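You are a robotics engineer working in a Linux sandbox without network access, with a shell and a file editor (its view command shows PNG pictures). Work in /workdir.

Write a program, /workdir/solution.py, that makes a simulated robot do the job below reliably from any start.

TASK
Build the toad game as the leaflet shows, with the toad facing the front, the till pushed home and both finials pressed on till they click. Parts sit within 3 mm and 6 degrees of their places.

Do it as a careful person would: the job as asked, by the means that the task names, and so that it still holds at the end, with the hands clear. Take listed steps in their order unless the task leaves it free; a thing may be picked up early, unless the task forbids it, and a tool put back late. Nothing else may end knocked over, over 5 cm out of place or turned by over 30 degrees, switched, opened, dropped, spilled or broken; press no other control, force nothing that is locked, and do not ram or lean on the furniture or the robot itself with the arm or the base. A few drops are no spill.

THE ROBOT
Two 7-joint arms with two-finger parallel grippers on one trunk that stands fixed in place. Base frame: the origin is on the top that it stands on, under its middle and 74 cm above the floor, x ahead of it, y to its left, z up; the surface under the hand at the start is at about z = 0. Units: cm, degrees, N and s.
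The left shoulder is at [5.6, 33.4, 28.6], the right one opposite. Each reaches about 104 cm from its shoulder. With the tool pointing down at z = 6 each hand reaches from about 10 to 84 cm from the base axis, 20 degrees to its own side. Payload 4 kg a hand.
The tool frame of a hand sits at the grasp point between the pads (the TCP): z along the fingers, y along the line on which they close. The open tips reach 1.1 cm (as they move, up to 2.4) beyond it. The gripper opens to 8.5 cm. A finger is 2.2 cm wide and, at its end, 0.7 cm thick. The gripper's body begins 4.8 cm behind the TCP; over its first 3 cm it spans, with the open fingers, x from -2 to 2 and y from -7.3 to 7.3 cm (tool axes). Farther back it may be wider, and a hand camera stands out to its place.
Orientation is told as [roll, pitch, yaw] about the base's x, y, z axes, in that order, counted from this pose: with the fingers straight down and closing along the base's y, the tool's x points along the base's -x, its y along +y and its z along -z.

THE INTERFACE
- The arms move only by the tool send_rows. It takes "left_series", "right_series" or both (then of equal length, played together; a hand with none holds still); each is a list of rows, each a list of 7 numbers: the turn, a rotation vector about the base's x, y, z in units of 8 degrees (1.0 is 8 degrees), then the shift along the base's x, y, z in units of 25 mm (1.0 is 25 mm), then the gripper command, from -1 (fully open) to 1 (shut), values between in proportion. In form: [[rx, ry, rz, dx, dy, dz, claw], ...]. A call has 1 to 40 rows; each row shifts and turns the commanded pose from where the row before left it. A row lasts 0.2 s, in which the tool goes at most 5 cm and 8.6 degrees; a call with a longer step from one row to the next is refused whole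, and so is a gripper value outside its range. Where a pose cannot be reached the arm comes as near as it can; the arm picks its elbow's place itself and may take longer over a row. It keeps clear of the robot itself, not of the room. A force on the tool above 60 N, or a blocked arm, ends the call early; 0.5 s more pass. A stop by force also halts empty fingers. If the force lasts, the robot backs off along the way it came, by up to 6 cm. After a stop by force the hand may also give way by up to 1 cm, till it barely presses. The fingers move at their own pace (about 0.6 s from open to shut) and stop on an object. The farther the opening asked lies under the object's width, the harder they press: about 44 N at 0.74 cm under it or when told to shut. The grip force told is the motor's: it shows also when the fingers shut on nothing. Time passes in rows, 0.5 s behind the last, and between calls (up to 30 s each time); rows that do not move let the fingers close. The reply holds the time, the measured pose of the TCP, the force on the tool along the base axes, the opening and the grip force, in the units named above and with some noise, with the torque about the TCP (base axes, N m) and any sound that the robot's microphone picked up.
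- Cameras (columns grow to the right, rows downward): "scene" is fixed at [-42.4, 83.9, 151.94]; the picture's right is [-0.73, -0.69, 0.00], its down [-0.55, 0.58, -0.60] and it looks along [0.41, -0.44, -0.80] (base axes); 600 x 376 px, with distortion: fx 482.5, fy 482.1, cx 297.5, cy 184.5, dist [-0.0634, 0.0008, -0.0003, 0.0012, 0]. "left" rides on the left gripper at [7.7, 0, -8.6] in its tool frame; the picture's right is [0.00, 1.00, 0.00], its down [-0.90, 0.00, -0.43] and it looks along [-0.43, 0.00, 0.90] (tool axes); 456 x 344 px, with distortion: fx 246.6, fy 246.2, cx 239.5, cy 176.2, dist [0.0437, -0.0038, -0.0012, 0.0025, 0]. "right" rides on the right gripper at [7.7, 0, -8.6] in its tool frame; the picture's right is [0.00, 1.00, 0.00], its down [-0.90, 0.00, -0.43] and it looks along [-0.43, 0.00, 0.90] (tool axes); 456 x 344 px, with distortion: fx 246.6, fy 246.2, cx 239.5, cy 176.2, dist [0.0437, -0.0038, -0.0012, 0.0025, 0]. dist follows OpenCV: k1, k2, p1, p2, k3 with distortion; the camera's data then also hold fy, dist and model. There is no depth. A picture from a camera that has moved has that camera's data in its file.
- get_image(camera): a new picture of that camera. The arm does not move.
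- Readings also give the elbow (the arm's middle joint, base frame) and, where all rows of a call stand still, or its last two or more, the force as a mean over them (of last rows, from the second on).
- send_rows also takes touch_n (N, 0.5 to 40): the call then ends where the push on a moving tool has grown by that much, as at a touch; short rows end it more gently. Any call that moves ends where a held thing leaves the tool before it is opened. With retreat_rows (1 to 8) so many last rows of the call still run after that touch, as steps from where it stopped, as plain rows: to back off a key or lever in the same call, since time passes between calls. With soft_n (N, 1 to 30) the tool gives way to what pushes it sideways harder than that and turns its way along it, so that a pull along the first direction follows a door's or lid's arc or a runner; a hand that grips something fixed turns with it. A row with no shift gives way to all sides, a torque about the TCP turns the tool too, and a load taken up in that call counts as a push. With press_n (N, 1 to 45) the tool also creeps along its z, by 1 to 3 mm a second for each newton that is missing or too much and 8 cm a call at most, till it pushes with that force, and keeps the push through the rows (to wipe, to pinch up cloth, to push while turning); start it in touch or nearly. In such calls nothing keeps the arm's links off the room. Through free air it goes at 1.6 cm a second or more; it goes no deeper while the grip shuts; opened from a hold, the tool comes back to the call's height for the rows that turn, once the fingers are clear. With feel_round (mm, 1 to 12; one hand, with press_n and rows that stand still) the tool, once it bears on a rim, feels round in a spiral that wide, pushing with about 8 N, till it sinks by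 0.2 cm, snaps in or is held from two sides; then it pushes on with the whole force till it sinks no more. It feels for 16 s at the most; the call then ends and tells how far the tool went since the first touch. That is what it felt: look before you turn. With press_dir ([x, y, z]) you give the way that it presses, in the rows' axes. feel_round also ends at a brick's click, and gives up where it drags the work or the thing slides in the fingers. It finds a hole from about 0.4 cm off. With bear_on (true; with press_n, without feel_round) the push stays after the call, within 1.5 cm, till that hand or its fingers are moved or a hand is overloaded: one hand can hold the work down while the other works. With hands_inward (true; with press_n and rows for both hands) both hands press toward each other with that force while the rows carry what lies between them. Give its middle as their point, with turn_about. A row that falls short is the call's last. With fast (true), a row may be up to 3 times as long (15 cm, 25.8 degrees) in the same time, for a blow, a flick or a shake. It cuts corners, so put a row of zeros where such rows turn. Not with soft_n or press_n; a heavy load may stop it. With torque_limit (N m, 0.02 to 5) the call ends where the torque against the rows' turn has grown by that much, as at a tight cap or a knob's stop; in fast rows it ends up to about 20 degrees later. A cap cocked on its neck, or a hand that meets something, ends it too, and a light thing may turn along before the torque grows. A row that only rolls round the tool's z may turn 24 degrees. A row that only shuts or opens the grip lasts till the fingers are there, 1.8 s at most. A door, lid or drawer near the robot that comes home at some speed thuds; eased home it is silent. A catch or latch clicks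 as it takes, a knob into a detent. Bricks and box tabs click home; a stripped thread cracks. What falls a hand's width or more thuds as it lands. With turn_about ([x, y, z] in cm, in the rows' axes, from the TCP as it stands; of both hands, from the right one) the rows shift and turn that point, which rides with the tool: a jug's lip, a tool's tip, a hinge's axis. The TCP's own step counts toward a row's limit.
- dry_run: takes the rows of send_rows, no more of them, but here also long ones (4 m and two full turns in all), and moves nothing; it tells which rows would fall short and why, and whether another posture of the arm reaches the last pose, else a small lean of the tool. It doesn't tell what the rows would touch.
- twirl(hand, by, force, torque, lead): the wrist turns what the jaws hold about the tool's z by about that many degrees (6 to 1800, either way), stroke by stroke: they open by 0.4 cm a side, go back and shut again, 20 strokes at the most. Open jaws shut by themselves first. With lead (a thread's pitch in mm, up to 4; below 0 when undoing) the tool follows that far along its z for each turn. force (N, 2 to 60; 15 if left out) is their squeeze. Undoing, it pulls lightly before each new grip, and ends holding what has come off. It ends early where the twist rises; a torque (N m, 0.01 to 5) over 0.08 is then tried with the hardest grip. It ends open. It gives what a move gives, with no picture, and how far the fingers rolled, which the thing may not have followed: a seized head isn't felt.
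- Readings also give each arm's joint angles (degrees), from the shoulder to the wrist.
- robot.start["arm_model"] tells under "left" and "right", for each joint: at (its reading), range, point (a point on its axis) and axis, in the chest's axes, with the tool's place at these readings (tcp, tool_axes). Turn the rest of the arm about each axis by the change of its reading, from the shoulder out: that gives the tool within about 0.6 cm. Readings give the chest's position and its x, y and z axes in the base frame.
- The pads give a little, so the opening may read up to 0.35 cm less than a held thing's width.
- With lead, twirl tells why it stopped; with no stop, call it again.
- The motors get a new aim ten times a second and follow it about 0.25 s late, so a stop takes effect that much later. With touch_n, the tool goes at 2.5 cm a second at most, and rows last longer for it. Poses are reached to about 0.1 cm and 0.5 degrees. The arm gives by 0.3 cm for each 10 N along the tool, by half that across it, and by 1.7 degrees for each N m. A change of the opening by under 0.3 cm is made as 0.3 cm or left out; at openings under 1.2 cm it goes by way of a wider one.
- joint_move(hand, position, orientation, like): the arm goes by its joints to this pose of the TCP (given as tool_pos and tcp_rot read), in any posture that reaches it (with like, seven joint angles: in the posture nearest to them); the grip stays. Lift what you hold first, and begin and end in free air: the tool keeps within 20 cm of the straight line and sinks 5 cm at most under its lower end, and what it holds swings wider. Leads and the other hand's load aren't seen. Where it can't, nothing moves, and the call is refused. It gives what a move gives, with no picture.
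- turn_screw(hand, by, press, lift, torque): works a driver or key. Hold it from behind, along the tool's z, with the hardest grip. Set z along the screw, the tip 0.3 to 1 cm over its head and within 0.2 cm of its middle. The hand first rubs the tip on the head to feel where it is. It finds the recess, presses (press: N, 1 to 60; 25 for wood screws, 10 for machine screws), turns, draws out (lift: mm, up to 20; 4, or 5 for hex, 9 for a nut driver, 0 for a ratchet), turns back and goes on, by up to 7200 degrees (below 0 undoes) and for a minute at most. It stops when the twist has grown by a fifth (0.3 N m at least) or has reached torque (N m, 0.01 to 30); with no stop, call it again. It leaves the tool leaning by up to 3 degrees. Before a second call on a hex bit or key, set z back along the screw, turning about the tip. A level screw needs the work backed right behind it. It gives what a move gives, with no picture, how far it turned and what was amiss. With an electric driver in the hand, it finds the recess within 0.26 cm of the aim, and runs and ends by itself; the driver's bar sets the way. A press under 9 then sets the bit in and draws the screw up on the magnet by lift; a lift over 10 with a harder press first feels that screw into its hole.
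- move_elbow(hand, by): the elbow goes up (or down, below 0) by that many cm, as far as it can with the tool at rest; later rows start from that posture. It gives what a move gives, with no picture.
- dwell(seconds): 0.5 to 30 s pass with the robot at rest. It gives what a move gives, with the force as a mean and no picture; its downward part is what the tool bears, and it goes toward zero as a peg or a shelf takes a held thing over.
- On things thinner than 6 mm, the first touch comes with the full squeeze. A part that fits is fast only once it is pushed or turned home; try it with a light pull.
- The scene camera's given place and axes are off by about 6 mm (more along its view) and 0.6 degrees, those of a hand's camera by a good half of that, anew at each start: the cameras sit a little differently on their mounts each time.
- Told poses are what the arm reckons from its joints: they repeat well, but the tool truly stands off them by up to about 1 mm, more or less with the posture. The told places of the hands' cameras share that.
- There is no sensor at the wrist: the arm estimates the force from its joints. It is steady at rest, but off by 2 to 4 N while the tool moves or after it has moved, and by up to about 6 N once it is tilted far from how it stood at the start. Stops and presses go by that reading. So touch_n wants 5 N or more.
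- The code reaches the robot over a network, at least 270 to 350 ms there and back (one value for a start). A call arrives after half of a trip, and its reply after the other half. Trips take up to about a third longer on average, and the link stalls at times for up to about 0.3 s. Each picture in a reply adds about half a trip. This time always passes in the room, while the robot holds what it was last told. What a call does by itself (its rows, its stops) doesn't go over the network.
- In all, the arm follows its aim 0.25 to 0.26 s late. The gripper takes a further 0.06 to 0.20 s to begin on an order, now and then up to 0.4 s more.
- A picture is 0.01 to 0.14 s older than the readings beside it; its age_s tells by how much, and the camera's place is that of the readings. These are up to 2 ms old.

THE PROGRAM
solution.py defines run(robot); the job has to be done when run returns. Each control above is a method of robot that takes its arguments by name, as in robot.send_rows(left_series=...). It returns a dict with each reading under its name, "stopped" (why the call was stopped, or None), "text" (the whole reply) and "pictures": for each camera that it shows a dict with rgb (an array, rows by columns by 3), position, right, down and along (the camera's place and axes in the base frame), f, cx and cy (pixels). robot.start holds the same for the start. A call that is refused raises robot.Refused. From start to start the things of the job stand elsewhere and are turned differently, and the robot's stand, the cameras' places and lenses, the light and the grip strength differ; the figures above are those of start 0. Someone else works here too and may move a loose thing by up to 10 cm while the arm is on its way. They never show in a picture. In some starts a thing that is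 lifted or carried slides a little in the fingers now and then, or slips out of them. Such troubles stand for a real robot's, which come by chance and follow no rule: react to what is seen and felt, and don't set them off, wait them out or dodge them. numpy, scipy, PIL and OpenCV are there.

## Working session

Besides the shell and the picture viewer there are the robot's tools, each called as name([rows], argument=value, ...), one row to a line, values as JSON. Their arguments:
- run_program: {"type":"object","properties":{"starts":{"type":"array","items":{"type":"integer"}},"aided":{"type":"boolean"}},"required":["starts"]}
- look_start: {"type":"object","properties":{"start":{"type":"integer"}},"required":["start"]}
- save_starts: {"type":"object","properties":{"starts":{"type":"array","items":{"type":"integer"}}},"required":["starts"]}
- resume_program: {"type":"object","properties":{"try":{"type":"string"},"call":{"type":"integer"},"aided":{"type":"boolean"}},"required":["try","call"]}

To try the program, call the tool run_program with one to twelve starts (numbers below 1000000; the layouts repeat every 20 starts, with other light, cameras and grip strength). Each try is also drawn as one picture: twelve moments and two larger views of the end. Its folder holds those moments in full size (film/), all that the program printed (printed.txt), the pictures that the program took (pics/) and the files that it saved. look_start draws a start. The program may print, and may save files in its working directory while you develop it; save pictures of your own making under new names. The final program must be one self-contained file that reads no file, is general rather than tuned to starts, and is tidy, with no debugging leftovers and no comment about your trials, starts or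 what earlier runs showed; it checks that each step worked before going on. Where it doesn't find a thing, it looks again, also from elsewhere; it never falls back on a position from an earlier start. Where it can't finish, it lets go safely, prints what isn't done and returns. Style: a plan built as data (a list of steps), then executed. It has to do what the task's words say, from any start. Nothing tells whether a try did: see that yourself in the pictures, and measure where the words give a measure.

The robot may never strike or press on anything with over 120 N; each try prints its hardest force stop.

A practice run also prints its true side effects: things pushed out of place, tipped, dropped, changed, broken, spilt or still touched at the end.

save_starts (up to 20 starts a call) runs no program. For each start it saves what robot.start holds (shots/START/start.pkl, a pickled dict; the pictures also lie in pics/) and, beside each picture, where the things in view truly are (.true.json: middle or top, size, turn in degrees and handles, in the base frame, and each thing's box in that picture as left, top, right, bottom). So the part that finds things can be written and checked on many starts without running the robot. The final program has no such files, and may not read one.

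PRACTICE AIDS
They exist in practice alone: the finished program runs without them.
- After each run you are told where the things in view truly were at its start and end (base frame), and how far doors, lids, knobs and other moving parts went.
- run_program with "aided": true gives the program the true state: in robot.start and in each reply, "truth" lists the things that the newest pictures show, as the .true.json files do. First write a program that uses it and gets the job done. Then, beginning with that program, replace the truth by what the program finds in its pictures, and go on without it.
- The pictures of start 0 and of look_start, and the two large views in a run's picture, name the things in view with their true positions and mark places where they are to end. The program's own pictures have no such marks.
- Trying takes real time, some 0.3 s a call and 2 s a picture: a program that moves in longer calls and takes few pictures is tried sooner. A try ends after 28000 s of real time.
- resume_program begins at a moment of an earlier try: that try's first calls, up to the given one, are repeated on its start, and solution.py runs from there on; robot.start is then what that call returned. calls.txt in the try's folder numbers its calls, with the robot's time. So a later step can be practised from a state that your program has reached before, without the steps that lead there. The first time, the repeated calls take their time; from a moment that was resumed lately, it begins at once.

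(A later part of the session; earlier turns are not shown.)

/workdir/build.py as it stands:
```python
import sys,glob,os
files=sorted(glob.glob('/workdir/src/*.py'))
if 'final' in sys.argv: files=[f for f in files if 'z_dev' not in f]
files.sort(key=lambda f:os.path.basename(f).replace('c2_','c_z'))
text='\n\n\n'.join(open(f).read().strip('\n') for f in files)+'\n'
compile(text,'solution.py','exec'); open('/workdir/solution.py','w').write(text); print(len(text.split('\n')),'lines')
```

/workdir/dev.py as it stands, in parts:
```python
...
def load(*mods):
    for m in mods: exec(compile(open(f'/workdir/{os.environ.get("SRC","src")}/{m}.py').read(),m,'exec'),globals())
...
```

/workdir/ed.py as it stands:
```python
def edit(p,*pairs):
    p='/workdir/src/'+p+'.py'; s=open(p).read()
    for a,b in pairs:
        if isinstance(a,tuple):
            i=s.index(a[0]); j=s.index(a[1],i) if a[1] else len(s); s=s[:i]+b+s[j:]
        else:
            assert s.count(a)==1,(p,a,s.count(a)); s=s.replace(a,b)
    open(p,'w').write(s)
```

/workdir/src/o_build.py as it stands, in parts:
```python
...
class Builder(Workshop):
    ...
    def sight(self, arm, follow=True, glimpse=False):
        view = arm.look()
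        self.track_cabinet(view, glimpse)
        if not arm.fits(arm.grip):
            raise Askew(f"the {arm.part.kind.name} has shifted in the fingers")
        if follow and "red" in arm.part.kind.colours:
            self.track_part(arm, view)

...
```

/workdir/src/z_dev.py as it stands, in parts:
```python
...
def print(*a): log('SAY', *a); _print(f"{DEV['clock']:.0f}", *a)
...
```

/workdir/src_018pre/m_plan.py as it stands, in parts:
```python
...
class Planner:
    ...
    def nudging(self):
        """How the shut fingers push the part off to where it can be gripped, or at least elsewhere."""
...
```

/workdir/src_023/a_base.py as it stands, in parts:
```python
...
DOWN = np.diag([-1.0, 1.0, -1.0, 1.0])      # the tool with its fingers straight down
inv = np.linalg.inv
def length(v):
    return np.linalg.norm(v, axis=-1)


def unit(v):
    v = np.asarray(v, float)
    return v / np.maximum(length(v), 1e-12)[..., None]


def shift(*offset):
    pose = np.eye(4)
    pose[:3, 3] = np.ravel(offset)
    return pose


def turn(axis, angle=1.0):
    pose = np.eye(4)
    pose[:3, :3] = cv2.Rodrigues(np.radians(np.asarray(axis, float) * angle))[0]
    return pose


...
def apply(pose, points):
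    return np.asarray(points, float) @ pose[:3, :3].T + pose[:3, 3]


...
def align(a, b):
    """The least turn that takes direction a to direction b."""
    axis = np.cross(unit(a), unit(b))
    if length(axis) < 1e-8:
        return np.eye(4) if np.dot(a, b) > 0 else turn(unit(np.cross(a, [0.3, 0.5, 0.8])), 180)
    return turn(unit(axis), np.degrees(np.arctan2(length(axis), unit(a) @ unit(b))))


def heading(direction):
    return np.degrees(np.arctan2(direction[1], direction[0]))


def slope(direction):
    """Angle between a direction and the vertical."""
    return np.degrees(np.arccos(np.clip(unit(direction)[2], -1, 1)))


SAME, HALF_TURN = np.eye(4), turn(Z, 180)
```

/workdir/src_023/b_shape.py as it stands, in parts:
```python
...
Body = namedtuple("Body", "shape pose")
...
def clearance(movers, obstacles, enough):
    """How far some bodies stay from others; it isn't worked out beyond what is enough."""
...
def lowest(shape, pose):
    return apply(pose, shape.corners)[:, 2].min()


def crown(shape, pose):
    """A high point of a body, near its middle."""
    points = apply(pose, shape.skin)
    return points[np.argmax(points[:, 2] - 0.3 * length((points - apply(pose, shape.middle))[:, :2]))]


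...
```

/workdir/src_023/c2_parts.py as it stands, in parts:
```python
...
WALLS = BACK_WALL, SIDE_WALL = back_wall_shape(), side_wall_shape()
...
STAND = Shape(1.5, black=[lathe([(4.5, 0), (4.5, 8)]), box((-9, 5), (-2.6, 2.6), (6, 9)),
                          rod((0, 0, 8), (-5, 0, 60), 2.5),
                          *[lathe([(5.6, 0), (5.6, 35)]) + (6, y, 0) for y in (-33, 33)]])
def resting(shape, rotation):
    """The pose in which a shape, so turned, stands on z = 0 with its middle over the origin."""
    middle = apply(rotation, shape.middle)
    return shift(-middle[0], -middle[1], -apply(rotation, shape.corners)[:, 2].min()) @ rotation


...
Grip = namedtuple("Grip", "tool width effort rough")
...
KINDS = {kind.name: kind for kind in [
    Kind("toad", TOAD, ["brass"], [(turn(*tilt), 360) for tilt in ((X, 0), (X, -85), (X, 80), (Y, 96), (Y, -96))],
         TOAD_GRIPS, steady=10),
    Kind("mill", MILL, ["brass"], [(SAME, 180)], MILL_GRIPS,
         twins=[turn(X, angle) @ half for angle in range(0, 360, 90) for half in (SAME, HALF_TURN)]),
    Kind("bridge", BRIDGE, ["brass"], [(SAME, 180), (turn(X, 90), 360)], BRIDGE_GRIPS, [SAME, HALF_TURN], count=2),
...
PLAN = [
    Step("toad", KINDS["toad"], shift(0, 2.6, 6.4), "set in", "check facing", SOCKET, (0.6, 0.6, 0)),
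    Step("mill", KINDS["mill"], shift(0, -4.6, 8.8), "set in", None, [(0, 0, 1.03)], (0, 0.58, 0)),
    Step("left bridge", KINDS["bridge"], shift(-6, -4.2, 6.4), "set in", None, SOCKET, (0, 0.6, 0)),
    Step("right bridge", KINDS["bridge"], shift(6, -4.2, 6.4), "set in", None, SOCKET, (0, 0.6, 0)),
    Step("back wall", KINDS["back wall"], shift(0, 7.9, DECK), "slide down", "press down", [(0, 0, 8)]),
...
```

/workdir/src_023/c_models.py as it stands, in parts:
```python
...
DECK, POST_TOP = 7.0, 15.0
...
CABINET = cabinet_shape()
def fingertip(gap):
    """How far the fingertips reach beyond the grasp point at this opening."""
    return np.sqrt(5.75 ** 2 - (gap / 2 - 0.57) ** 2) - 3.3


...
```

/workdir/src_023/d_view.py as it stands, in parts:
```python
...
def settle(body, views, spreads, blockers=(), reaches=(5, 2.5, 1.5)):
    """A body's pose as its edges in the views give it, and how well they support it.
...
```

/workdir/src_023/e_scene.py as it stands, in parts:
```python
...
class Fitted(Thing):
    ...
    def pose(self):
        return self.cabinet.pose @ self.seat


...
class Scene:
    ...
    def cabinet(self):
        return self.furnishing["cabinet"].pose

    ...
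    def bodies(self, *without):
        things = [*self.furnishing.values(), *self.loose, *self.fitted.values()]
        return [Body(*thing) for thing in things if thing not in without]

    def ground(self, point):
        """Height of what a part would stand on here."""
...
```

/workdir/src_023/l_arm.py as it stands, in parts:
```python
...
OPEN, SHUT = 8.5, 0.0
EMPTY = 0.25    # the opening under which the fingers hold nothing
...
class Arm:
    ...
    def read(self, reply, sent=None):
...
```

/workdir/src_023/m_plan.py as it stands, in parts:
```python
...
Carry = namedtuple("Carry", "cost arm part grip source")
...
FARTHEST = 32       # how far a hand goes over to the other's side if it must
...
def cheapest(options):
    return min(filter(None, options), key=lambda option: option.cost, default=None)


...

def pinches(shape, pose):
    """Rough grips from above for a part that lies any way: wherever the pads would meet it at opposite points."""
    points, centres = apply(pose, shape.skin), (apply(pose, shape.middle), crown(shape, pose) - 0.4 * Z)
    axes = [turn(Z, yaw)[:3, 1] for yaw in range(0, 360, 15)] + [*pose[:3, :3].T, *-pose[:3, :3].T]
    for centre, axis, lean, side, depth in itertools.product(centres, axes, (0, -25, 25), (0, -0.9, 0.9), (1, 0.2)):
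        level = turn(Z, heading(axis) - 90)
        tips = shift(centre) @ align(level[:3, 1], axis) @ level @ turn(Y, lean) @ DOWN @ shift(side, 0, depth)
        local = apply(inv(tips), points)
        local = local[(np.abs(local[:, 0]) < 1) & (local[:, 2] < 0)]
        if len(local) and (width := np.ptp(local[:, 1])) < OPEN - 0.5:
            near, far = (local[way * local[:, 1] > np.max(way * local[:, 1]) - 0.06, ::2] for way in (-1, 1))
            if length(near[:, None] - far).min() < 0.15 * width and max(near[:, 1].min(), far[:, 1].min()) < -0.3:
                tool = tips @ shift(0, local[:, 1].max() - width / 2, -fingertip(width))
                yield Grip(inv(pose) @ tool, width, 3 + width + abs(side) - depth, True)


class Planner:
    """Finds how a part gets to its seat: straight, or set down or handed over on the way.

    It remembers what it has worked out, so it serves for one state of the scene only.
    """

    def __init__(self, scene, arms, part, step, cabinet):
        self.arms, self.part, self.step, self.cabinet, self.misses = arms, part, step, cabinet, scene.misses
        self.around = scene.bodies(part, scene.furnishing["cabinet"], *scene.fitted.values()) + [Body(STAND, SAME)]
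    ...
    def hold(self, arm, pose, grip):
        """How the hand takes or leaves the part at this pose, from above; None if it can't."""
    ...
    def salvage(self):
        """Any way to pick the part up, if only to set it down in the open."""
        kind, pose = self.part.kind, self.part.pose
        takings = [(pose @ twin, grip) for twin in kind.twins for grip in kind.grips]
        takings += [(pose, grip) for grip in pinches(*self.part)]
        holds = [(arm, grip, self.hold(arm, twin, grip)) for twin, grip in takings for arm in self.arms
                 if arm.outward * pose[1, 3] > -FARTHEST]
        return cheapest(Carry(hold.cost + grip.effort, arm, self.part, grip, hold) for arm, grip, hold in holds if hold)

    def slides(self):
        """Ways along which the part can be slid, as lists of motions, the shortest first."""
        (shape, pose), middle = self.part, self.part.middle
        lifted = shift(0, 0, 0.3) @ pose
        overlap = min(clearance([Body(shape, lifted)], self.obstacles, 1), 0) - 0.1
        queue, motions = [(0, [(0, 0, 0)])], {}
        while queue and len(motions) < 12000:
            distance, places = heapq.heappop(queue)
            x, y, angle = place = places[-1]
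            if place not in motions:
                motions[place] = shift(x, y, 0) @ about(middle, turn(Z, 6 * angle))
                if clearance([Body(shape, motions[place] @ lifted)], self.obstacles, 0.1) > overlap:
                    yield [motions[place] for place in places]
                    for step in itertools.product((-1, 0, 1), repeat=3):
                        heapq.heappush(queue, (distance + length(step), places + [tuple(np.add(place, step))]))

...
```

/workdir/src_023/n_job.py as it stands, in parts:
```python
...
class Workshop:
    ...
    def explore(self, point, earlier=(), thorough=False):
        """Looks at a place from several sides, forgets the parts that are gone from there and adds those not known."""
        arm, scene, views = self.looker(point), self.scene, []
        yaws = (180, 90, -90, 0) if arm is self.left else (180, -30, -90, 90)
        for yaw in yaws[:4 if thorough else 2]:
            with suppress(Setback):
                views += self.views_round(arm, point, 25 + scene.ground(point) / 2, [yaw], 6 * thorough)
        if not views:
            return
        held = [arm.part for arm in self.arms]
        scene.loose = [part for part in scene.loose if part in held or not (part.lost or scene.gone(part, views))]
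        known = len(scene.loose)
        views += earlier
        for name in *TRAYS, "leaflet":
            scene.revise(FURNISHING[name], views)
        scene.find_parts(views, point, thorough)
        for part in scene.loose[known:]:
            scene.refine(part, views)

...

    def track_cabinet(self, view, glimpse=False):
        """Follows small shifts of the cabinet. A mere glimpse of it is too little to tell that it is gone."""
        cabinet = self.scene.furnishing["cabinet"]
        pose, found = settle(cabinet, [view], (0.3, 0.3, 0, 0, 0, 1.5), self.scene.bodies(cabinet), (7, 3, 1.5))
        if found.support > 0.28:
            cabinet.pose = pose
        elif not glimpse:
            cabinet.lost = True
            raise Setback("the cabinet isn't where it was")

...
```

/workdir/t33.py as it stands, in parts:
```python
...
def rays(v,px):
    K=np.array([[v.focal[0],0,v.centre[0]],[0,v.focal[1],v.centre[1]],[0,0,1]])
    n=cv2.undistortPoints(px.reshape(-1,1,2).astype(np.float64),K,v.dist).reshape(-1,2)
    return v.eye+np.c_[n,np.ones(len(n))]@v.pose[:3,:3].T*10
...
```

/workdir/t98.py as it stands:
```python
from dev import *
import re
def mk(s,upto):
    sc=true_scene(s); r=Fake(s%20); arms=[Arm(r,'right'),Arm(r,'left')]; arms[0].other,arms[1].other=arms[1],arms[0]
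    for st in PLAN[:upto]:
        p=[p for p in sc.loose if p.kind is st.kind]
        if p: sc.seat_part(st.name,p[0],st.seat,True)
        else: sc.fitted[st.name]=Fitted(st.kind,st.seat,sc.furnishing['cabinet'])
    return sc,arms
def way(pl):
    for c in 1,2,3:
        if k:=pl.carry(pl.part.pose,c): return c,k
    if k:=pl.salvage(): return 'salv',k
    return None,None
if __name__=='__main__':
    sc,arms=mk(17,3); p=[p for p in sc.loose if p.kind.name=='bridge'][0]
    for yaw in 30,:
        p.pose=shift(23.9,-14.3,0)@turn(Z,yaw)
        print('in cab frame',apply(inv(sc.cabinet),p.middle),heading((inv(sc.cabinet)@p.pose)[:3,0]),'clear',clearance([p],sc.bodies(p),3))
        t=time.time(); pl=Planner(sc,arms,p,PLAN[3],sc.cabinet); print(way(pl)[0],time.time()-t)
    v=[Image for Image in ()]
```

```bash
cd /workdir; export OMP_NUM_THREADS=1; cat > t102.py <<'E'
from t98 import *
from multiprocessing import Pool
def stable(shape):
    h=ConvexHull(shape.corners); com=np.average([s.points.mean(0) for s in shape.solids],0,[x.volume for x in shape.hulls])
    out={}
    rng=np.random.default_rng(0)
    for d in unit(rng.normal(size=(300,3))):
        # roll down the support function
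        for k in range(400):
            hs=(shape.corners-com)@d; j=hs.argmax(); g=(shape.corners[j]-com)-hs[j]*d
            d=unit(d-g*0.01*(1-k/420))
        eq=h.equations[np.argmax(h.equations[:,:3]@d)]
        out[tuple(eq[:3].round(2))]=out.get(tuple(eq[:3].round(2)),0)+1
    return out
def sample_case(i):
    rng=np.random.default_rng(i); s=int(rng.integers(20)); k=int(rng.choice([0,1,2,3,7,8,9,7]))
    sc,arms=mk(s,k); st=PLAN[k]; ps=[p for p in sc.loose if p.kind is st.kind]
    if not ps: return None
    p=ps[0]; S=ST[st.kind.name]; ns=list(S); n=np.array(ns[rng.choice(len(ns),p=np.array(list(S.values()))/sum(S.values()))])
    R=resting(p.shape,turn(Z,rng.uniform(0,360))@align(n,-Z)); others=sc.bodies(p)+[Body(STAND,SAME)]; C=[Body(CABINET,sc.cabinet)]
    for _ in range(3000):
        q=apply(sc.cabinet,np.r_[rng.uniform(-19,19,2),0])
        if q[1]>sc.cabinet[1,3]+4: continue
        p.pose=shift(q[0],q[1],sc.ground(q))@R
        if sc.ground(q)==DECK: continue
        c=clearance([p],C,3)
        if 0.0<c<2 and clearance([Body(p.shape,shift(0,0,.05)@p.pose)],others,1)>0 and lowest(*p)<1 and np.abs(apply(inv(sc.cabinet),p.middle)[:2]/(11,9)).max()>1: break
    else: return None
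    p.level=False
    return sc,arms,p,st,s,c
def one(i):
    a=sample_case(i)
    if not a: return None
    sc,arms,p,st,s,c=a; t=time.time(); pl=Planner(sc,arms,p,st,sc.cabinet); w=way(pl)
    if not w[0] and hasattr(pl,'nudging'):
        k=pl.nudging(); w=('nudge',k) if k else w
    return i,s,st.kind.name,round(c,1),w[0],round(time.time()-t,1),w[1] and round(float(w[1].cost),1)
if os.path.exists('tmp/ST.pkl'): ST=pickle.load(open('tmp/ST.pkl','rb'))
else: ST={n:stable(k.shape) for n,k in KINDS.items()}; pickle.dump(ST,open('tmp/ST.pkl','wb'))
if __name__=='__main__':
    ids=eval(sys.argv[1]); R=[r for r in Pool(2).map(one,ids,1) if r]
    print(Counter((r[2],r[4]) for r in R)); print(Counter(r[4] for r in R),'max t',max(r[5] for r in R))
    print([r[0] for r in R if not r[4]])
    if len(sys.argv)>2:
        for r in R: print(r)
E
time python t102.py "range(240)"
```

```text
Counter({('finial', 3): 48, ('finial', 'salv'): 48, ('bridge', 'salv'): 30, ('till', 'salv'): 18, ('toad', 'salv'): 13, ('bridge', 3): 10, ('mill', 1): 9, ('toad', 3): 9, ('finial', 2): 8, ('bridge', 2): 8, ('till', 2): 7, ('till', 3): 5, ('mill', 2): 5, ('mill', 'salv'): 5, ('till', 1): 5, ('finial', None): 4, ('toad', 2): 4, ('bridge', 1): 2, ('bridge', None): 2})
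Counter({'salv': 114, 3: 72, 2: 32, 1: 16, None: 6}) max t 41.0
[18, 66, 70, 128, 180, 204]
real	9m4.987s
user	17m42.309s
sys	0m0.506s
```

```bash
cd /workdir; export OMP_NUM_THREADS=1; python - <<'E'
s=open('t102.py').read()
s=s.replace("    for _ in range(3000):\n","""    for _ in range(3000 if i>=1000 and i<2000 else 0):
        q=apply(sc.cabinet,np.r_[rng.uniform(-1,1,2)*(10.3,8.3),0]); p.pose=shift(q[0],q[1],DECK)@R
        c=clearance([Body(p.shape,shift(0,0,.1)@p.pose)],others,1)
        if c>0.0: p.level=False; return sc,arms,p,st,s,c
    for _ in range(3000):
""")
s=s.replace("k=int(rng.choice([0,1,2,3,7,8,9,7]))","k=int(rng.choice([0,1,2,3,7,8,9,7] if i<1000 else [1,2,3,7,8,7,8] if i<2000 else [0,1,2,3,7,8]))")
s=s.replace("if 0.0<c<2 and","if 0.0<c<(2 if i<2000 else 0.3) and")
s=s.replace("    p.level=False\n    return","    p.level=False\n    if i>=2000: sc.furnishing['cabinet'].pose=shift(0.25*unit((p.middle-sc.cabinet[:3,3])*(1,1,0)))@sc.cabinet\n    return")
s=s.replace("w=way(pl)\n","w=way(pl) if not os.environ.get('SALV') else (lambda k:(k and 'salv',k))(pl.salvage())\n")
open('t102.py','w').write(s)
E
time SALV=1 python t102.py "range(1000,1120)"; time SALV=1 python t102.py "range(2000,2120)"
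```

```text
Counter({('finial', 'salv'): 55, ('bridge', 'salv'): 35, ('mill', 'salv'): 16, ('finial', None): 14})
Counter({'salv': 106, None: 14}) max t 17.4
[1028, 1029, 1039, 1050, 1053, 1067, 1068, 1075, 1085, 1088, 1098, 1106, 1116, 1117]
Counter({('finial', 'salv'): 35, ('bridge', 'salv'): 26, ('mill', 'salv'): 18, ('toad', 'salv'): 18, ('bridge', None): 15, ('finial', None): 7, ('mill', None): 1})
Counter({'salv': 97, None: 23}) max t 6.9
[2000, 2013, 2015, 2016, 2018, 2021, 2031, 2045, 2052, 2053, 2054, 2060, 2062, 2075, 2078, 2079, 2085, 2087, 2099, 2104, 2105, 2106, 2113]
real	6m3.447s
user	11m51.259s
sys	0m0.460s

real	2m55.221s
user	5m42.366s
sys	0m0.322s
```

```bash
cd /workdir; export OMP_NUM_THREADS=1; cat > t103.py <<'E'
from t102 import *
def scoops(shape,pose):
    points,centres=apply(pose,shape.skin),(apply(pose,shape.middle),crown(shape,pose)-0.4*Z)
    for centre,yaw,lean,tilt,side,depth in itertools.product(centres,range(0,360,15),(0,-20,20,-40,40),(0,-20,20),(0,-0.9,0.9),(1,0.2)):
        tips=shift(centre)@turn(Z,yaw)@turn(Y,lean)@turn(X,tilt)@DOWN@shift(side,0,depth)
        local=apply(inv(tips),points); local=local[(np.abs(local[:,0])<1)&(local[:,2]<0)]
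        if len(local) and (width:=np.ptp(local[:,1]))<OPEN-0.5:
            near,far=(local[way*local[:,1]>np.max(way*local[:,1])-0.06,::2] for way in (-1,1))
            slant=length(near[:,None]-far).min()/max(width,.01); deep=-max(near[:,1].min(),far[:,1].min())
            tool=tips@shift(0,local[:,1].max()-width/2,-fingertip(width))
            yield Grip(inv(pose)@tool,width,3+width,True),slant,deep,(lean,tilt,side,depth)
def two(i):
    sc,arms,p,st,s,c=sample_case(i); t=time.time(); pl=Planner(sc,arms,p,st,sc.cabinet)
    ok=[(sl,d,k,round(g.width,1)) for g,sl,d,k in scoops(*p) if sl<.8 and d>0.1 and any(pl.hold(a,p.pose,g) for a in arms)]
    n=lambda S,D,T:sum(sl<S and d>D and (T or not k[1]) for sl,d,k,w in ok)
    return f'{i} {st.kind.name} {apply(inv(sc.cabinet),p.middle).round(1)} tilt {slope(p.pose[:3,2]):.0f} flat {n(.15,.3,0)} {n(.4,.3,0)} {n(.8,.1,0)} tilted {n(.15,.3,1)} {n(.4,.3,1)} {n(.8,.1,1)} {time.time()-t:.0f}s'
if __name__=='__main__':
    for r in Pool(2).map(two,[18, 66, 70, 128, 180, 204,1028, 1029, 1039, 1050, 1053, 1067, 1068, 1075, 1085, 1088, 1098, 1106, 1116, 1117,2000, 2013, 2015, 2016, 2018, 2021, 2031, 2045, 2052, 2053, 2054, 2060, 2062, 2075, 2078, 2079, 2085, 2087, 2099, 2104, 2105, 2106, 2113],1): print(r)
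E
time python t103.py
```

```text
18 bridge [ 4.8 10.9  2. ] tilt 105 flat 0 8 35 tilted 0 13 103 20s
66 finial [  8.8 -10.3   1.1] tilt 102 flat 0 0 4 tilted 0 0 14 21s
70 bridge [ -1.6 -11.1   2. ] tilt 105 flat 0 1 1 tilted 0 7 27 16s
128 finial [13.   0.4  1.1] tilt 102 flat 0 0 43 tilted 0 0 58 22s
180 finial [12.2  3.   1.6] tilt 0 flat 2 2 11 tilted 2 2 25 23s
204 finial [12.5 -2.8  1.1] tilt 102 flat 2 2 18 tilted 2 2 28 19s
1028 finial [-6.6  5.6  8.1] tilt 102 flat 0 0 0 tilted 0 0 0 21s
1029 finial [-5.4  5.4  8.1] tilt 102 flat 0 0 0 tilted 0 0 10 21s
1039 finial [5.4 3.3 8.1] tilt 102 flat 0 2 9 tilted 20 38 69 24s
1050 finial [4.3 5.4 8.1] tilt 103 flat 0 2 2 tilted 0 2 4 23s
1053 finial [-7.4  5.   8.1] tilt 102 flat 0 0 0 tilted 0 0 0 20s
1067 finial [3.  5.1 8.1] tilt 103 flat 0 0 0 tilted 0 0 2 25s
1068 finial [-7.3  4.8  8.1] tilt 102 flat 0 0 0 tilted 0 0 8 20s
1075 finial [4.1 4.  8.1] tilt 102 flat 0 0 0 tilted 23 23 54 25s
1085 finial [-7.3 -1.3  8.1] tilt 102 flat 0 0 0 tilted 0 0 0 20s
1088 finial [-3.7  5.5  8.1] tilt 102 flat 0 0 0 tilted 0 0 2 23s
1098 finial [-7.8  2.3  8.1] tilt 102 flat 0 0 8 tilted 2 2 24 21s
1106 finial [5.  5.9 8.1] tilt 102 flat 0 0 0 tilted 0 0 0 22s
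1116 finial [7.6 6.  8.6] tilt 0 flat 0 0 0 tilted 0 0 0 20s
1117 finial [-4.3  4.1  8.1] tilt 103 flat 0 0 2 tilted 20 22 65 28s
2000 bridge [13.4  8.2  0.7] tilt 90 flat 0 0 3 tilted 0 0 5 15s
2013 mill [-12.5   1.6   1.1] tilt 90 flat 2 4 8 tilted 2 4 8 18s
2015 bridge [12.8  3.   0.7] tilt 90 flat 4 4 4 tilted 4 4 4 16s
2016 finial [12.8  3.8  1.1] tilt 102 flat 0 0 1 tilted 0 0 3 18s
2018 bridge [-12.9  -0.7   0.7] tilt 90 flat 0 6 20 tilted 0 6 20 14s
2021 finial [-5.2 -9.9  1.1] tilt 103 flat 0 0 4 tilted 0 0 8 17s
2031 bridge [ -2.8 -11.    0.7] tilt 90 flat 0 0 0 tilted 0 0 0 20s
2045 finial [-12.9  -3.7   1.1] tilt 102 flat 7 12 24 tilted 7 12 26 17s
2052 bridge [-13.1  -5.3   0.7] tilt 90 flat 0 9 17 tilted 0 9 20 14s
2053 finial [11.   9.9  1.1] tilt 102 flat 1 1 10 tilted 1 1 17 19s
2054 bridge [  3.9 -10.9   0.7] tilt 90 flat 2 4 12 tilted 2 4 14 15s
2060 finial [12.2 -1.5  1.1] tilt 102 flat 0 2 11 tilted 0 2 15 17s
2062 finial [ 0.4 10.1  1.1] tilt 102 flat 0 0 2 tilted 0 0 4 19s
2075 bridge [-11.1  10.7   0.7] tilt 90 flat 1 1 1 tilted 1 1 1 14s
2078 bridge [-13.   -1.8   0.7] tilt 90 flat 8 8 8 tilted 8 8 8 16s
2079 bridge [12.4  4.2  2. ] tilt 105 flat 0 8 20 tilted 0 8 42 14s
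2085 bridge [ 6.4 10.8  0.7] tilt 90 flat 4 4 4 tilted 4 4 4 15s
2087 bridge [-12.9  -6.6   0.7] tilt 90 flat 4 4 6 tilted 4 4 6 15s
2099 bridge [  0.8 -10.3   2. ] tilt 105 flat 0 0 12 tilted 2 4 28 17s
2104 bridge [10.3 10.4  0.7] tilt 90 flat 1 1 5 tilted 1 1 17 14s
2105 finial [ -5.3 -10.1   1.1] tilt 102 flat 0 1 4 tilted 0 1 7 19s
2106 bridge [-13.    7.8   0.7] tilt 90 flat 1 1 1 tilted 1 1 1 13s
2113 bridge [ 0.3 11.   0.7] tilt 90 flat 0 2 10 tilted 0 2 12 16s
real	6m54.008s
user	13m15.111s
sys	0m0.410s
```

```bash
cd /workdir; export OMP_NUM_THREADS=1; python - <<'E'
from ed import edit
edit('m_plan',
(('def pinches(shape, pose):','class Planner:'),'''def pinches(shape, pose):
    """Rough grips from above for a part that lies any way: wherever the pads would meet it at opposite points.

    A small part turns to suit the fingers, so for it slanting and shallow grips count too, as a last resort.
    """
    tilts, leans, most_doubt = ([0], (0, -25, 25), 0) if shape in WALLS else ((0, -20, 20), range(-42, 43, 14), 8)
    points, centres = apply(pose, shape.skin), (apply(pose, shape.middle), crown(shape, pose) - 0.4 * Z)
    axes = [(turn(Z, yaw) @ turn(X, tilt))[:3, 1] for yaw in range(0, 360, 15) for tilt in tilts]
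    axes += [*pose[:3, :3].T, *-pose[:3, :3].T]
    for centre, axis, lean, side, depth in itertools.product(centres, axes, leans, (0, -0.9, 0.9), (1, 0.2)):
        level = turn(Z, heading(axis) - 90)
        tips = shift(centre) @ align(level[:3, 1], axis) @ level @ turn(Y, lean) @ DOWN @ shift(side, 0, depth)
        local = apply(inv(tips), points)
        local = local[(np.abs(local[:, 0]) < 1) & (local[:, 2] < 0)]
        if len(local) and 2 * EMPTY < (width := np.ptp(local[:, 1])) < OPEN - 0.5:
            near, far = (local[way * local[:, 1] > np.max(way * local[:, 1]) - 0.06, ::2] for way in (-1, 1))
            slant, bite = length(near[:, None] - far).min() / width, -max(near[:, 1].min(), far[:, 1].min())
            doubt = 10 * max(0, slant - 0.15) + 25 * max(0, 0.3 - bite)
            if doubt <= most_doubt:
                tool = tips @ shift(0, local[:, 1].max() - width / 2, -fingertip(width))
                yield Grip(inv(pose) @ tool, width, (8 + doubt if doubt else 3) + width + abs(side) - depth, True)


'''),
(('        kind, pose = self.part.kind, self.part.pose\n        takings','    def slides'),'''        kind, pose, best = self.part.kind, self.part.pose, None
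        takings = [(pose @ twin, grip) for twin in kind.twins for grip in kind.grips]
        takings += [(pose, grip) for grip in pinches(*self.part)]
        arms = [arm for arm in self.arms if arm.outward * pose[1, 3] > -FARTHEST]
        for (twin, grip), arm in itertools.product(sorted(takings, key=lambda taking: taking[1].effort), arms):
            if (not best or grip.effort < best.cost) and (hold := self.hold(arm, twin, grip)):
                best = cheapest([best, Carry(hold.cost + grip.effort, arm, self.part, grip, hold)])
        return best

'''))
edit('n_job',
('''        if not views:
            return
''','''        if not views:
            return
        if thorough:    # what has fallen may lie close to the cabinet
            self.track_cabinet(*views, glimpse=True)
'''),
('def track_cabinet(self, view, glimpse=False):','def track_cabinet(self, *views, glimpse=False):'),
('settle(cabinet, [view], (0.3','settle(cabinet, views, (0.3'))
edit('o_build',('self.track_cabinet(view, glimpse)','self.track_cabinet(view, glimpse=glimpse)'))
s=open('t102.py').read()
s=s.replace("w[1] and round(float(w[1].cost),1)","w[1] and (round(float(w[1].cost),1),round(float(w[1].grip.effort),1),round(float(w[1].grip.width),1),round(float(w[1].source.opening),1),w[1].arm.side,round(slope(-(w[1].source.pose@w[1].grip.tool)[:3,2])))")
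open('t102.py','w').write(s)
E
grep -n "track_cabinet" src/*.py; time SALV=1 python t102.py "[18, 66, 70, 128, 180, 204,1028, 1029, 1039, 1050, 1053, 1067, 1068, 1075, 1085, 1088, 1098, 1106, 1116, 1117,2000, 2013, 2015, 2016, 2018, 2021, 2031, 2045, 2052, 2053, 2054, 2060, 2062, 2075, 2078, 2079, 2085, 2087, 2099, 2104, 2105, 2106, 2113]" v | sed 's/np.float64//'
```

```text
src/n_job.py:148:            self.track_cabinet(*views, glimpse=True)
src/n_job.py:167:    def track_cabinet(self, *views, glimpse=False):
src/o_build.py:100:            self.track_cabinet(view)
src/o_build.py:123:            self.track_cabinet(view)
src/o_build.py:275:        self.track_cabinet(view, glimpse=glimpse)
src/o_build.py:355:                    self.track_cabinet(arm.look(), glimpse=True)
src/o_build.py:461:        self.track_cabinet(arm.look())
Counter({('finial', 'salv'): 24, ('bridge', 'salv'): 16, ('finial', None): 1, ('mill', 'salv'): 1, ('bridge', None): 1})
Counter({'salv': 41, None: 2}) max t 30.5
[1116, 2015]
(18, 17, 'bridge', (0.6), 'salv', 3.8, (7.6, 5.3, 1.6, 2.2, 'right', 24))
(66, 18, 'finial', (0.1), 'salv', 9.8, (8.6, 6.3, 3.4, 4.0, 'right', 14))
(70, 12, 'bridge', (0.6), 'salv', 3.1, (8.2, 6.5, 2.8, 4.4, 'left', 24))
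(128, 14, 'finial', (0.6), 'salv', 16.3, (13.9, 11.0, 2.0, 2.6, 'left', 24))
(180, 4, 'finial', (0.0), 'salv', 7.7, (6.6, 4.7, 1.8, 3.4, 'right', 24))
(204, 14, 'finial', (0.0), 'salv', 9.4, (6.6, 5.9, 3.0, 4.6, 'right', 14))
(1028, 11, 'finial', (0.1), 'salv', 28.0, (20.1, 16.5, 3.0, 3.3, 'left', 46))
(1029, 11, 'finial', (0.1), 'salv', 21.3, (14.6, 11.1, 2.3, 3.3, 'left', 46))
(1039, 10, 'finial', (0.1), 'salv', 8.2, (6.2, 4.7, 2.7, 3.7, 'right', 28))
(1050, 6, 'finial', (0.1), 'salv', 20.5, (16.1, 13.5, 2.0, 2.6, 'left', 34))
(1053, 5, 'finial', (0.1), 'salv', 22.9, (17.9, 14.3, 1.8, 2.1, 'left', 24))
(1067, 0, 'finial', (0.1), 'salv', 30.5, (17.6, 15.1, 3.0, 3.6, 'left', 31))
(1068, 1, 'finial', (0.1), 'salv', 20.4, (15.8, 12.2, 2.4, 2.7, 'left', 34))
(1075, 17, 'finial', (0.1), 'salv', 8.2, (6.1, 4.5, 2.5, 3.5, 'right', 20))
(1085, 11, 'finial', (0.1), 'salv', 24.2, (18.9, 15.8, 3.3, 3.6, 'right', 24))
(1088, 1, 'finial', (0.1), 'salv', 23.2, (18.2, 15.6, 3.3, 3.9, 'left', 24))
(1098, 10, 'finial', (0.1), 'salv', 11.2, (9.8, 5.4, 1.7, 2.0, 'right', 46))
(1106, 5, 'finial', (0.1), 'salv', 24.4, (19.3, 17.1, 2.3, 2.6, 'left', 14))
(1116, 4, 'finial', (0.1), None, 22.1, None)
(1117, 15, 'finial', (0.1), 'salv', 11.7, (6.5, 4.5, 2.5, 3.1, 'left', 20))
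(2000, 4, 'bridge', (0.2), 'salv', 12.2, (16.6, 15.1, 1.7, 3.3, 'right', 20))
(2013, 9, 'mill', (0.2), 'salv', 9.7, (14.3, 13.6, 4.6, 6.2, 'left', 14))
(2015, 15, 'bridge', (0.1), None, 15.7, None)
(2016, 4, 'finial', (0.1), 'salv', 20.0, (17.6, 15.2, 2.1, 3.1, 'right', 24))
(2018, 6, 'bridge', (0.1), 'salv', 10.6, (13.5, 12.7, 4.7, 6.3, 'left', 14))
(2021, 15, 'finial', (0.0), 'salv', 21.2, (15.7, 13.2, 3.3, 3.6, 'left', 14))
(2031, 12, 'bridge', (0.2), 'salv', 20.2, (19.3, 15.3, 1.7, 2.0, 'left', 14))
(2045, 0, 'finial', (0.1), 'salv', 9.3, (6.8, 5.5, 1.8, 3.4, 'left', 14))
(2052, 4, 'bridge', (0.2), 'salv', 12.2, (13.4, 12.1, 1.0, 2.6, 'left', 14))
(2053, 0, 'finial', (0.0), 'salv', 9.6, (8.2, 6.2, 3.4, 5.0, 'left', 42))
(2054, 13, 'bridge', (0.2), 'salv', 12.3, (14.0, 11.9, 4.1, 5.7, 'right', 42))
(2060, 3, 'finial', (0.1), 'salv', 12.4, (12.5, 11.4, 3.4, 5.0, 'right', 28))
(2062, 18, 'finial', (0.2), 'salv', 15.3, (14.1, 12.0, 3.3, 3.9, 'left', 28))
(2075, 11, 'bridge', (0.1), 'salv', 7.4, (10.1, 7.9, 4.2, 5.8, 'left', 28))
(2078, 13, 'bridge', (0.3), 'salv', 7.5, (8.4, 7.5, 4.7, 6.3, 'right', 14))
(2079, 0, 'bridge', (0.0), 'salv', 5.3, (13.1, 11.8, 2.4, 4.0, 'right', 14))
(2085, 12, 'bridge', (0.1), 'salv', 7.7, (8.5, 7.5, 4.7, 6.3, 'right', 14))
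(2087, 13, 'bridge', (0.1), 'salv', 8.1, (11.4, 7.5, 4.7, 5.0, 'left', 14))
(2099, 9, 'bridge', (0.1), 'salv', 15.1, (16.2, 13.8, 2.4, 4.0, 'right', 34))
(2104, 14, 'bridge', (0.1), 'salv', 16.4, (18.7, 16.0, 4.4, 6.0, 'right', 28))
(2105, 11, 'finial', (0.1), 'salv', 18.3, (12.5, 11.8, 1.5, 3.1, 'right', 14))
(2106, 5, 'bridge', (0.1), 'salv', 19.2, (18.0, 15.3, 1.6, 2.2, 'left', 42))
(2113, 17, 'bridge', (0.3), 'salv', 12.4, (13.8, 12.8, 4.5, 6.1, 'right', 14))
real	5m18.168s
user	10m21.195s
sys	0m0.328s
```

```bash
cd /workdir; ls runs/025_start157/state*; python - <<'E'
from ed import edit
edit('z_dev',("    sc.fitted[d['fitted'][-1][0]].fast = False\n","    sc.fitted[d['fitted'][-1][0]].fast = not [p for p in PLAN if p.name == d['fitted'][-1][0]][0].finish\n    s.surveyed = True\n    for p in sc.loose:\n        if p.kind.name == 'bridge': p.pose, p.lost = shift(27.5, -11.5, 16), True\n"),
("RESUME = None","RESUME = '/workdir/runs/025_start157/state119.pkl'"),("ONLY = []","ONLY = ['toad', 'mill', 'left bridge', 'right bridge']"))
E
python build.py
```

```text
runs/025_start157/state119.pkl
runs/025_start157/state145.pkl
runs/025_start157/state173.pkl
runs/025_start157/state182.pkl
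runs/025_start157/state216.pkl
runs/025_start157/state57.pkl
runs/025_start157/state61.pkl
runs/025_start157/state89.pkl
2485 lines
```

resume_program(try="024_start157", call=139, aided=true)

```text
start 157: the program ran to its end; ended at 688 s after 157 calls; force stops 0; side effects: none; picture: runs/027_start157/film.png
truly, at the start (base frame, cm): toad game cabinet middle [30.8, -1.7, 7.9], turned -95.0 degrees; back wall middle [34.0, 29.5, 5.0], turned 0.0 degrees; side wall middle [34.0, 24.0, 4.6], turned 0.0 degrees; side wall middle [34.0, 18.5, 4.6], turned 0.0 degrees; brass toad middle [36.1, -21.0, 3.5], turned -90.0 degrees; brass mill middle [42.5, -21.0, 1.9], turned -90.0 degrees; brass bridge middle [38.2, -27.3, 2.7], turned -6.0 degrees; brass bridge middle [36.7, -33.4, 2.7], turned 0.0 degrees; score till middle [28.0, -27.0, 2.3], turned -90.0 degrees; brass finial middle [43.0, -29.5, 2.4], turned -90.0 degrees; brass finial middle [43.0, -34.0, 2.4], turned -90.0 degrees; toad game leaflet middle [58.8, -36.6, 13.3], turned -91.0 degrees; brass parts board middle [34.5, -27.0, 1.0], turned -90.0 degrees; wall board rack middle [34.0, 24.0, 1.1], turned -90.0 degrees
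truly, at the end (base frame, cm): toad game cabinet middle [30.8, -1.6, 7.9], turned -96.0 degrees; back wall middle [34.0, 29.5, 5.0], turned 0.0 degrees; side wall middle [34.0, 24.0, 4.6], turned 0.0 degrees; side wall middle [34.0, 18.5, 4.6], turned 0.0 degrees; brass mill middle [26.2, -1.3, 8.8], turned 84.0 degrees; brass bridge middle [27.3, 4.7, 8.3], turned 84.0 degrees; brass bridge middle [26.0, -7.2, 8.3], turned -96.0 degrees; score till middle [28.0, -27.0, 2.3], turned -90.0 degrees; brass finial middle [43.0, -29.5, 2.4], turned -90.0 degrees; brass finial middle [43.0, -34.0, 2.4], turned -90.0 degrees; toad game leaflet middle [58.8, -36.6, 13.3], turned -91.0 degrees; brass parts board middle [34.5, -27.0, 1.0], turned -90.0 degrees; wall board rack middle [34.0, 24.0, 1.1], turned -90.0 degrees
375 right bridge: the fingers didn't get hold of the bridge
428 right bridge: the bridge can't be brought on as it is held
688 The toad game is built.
```

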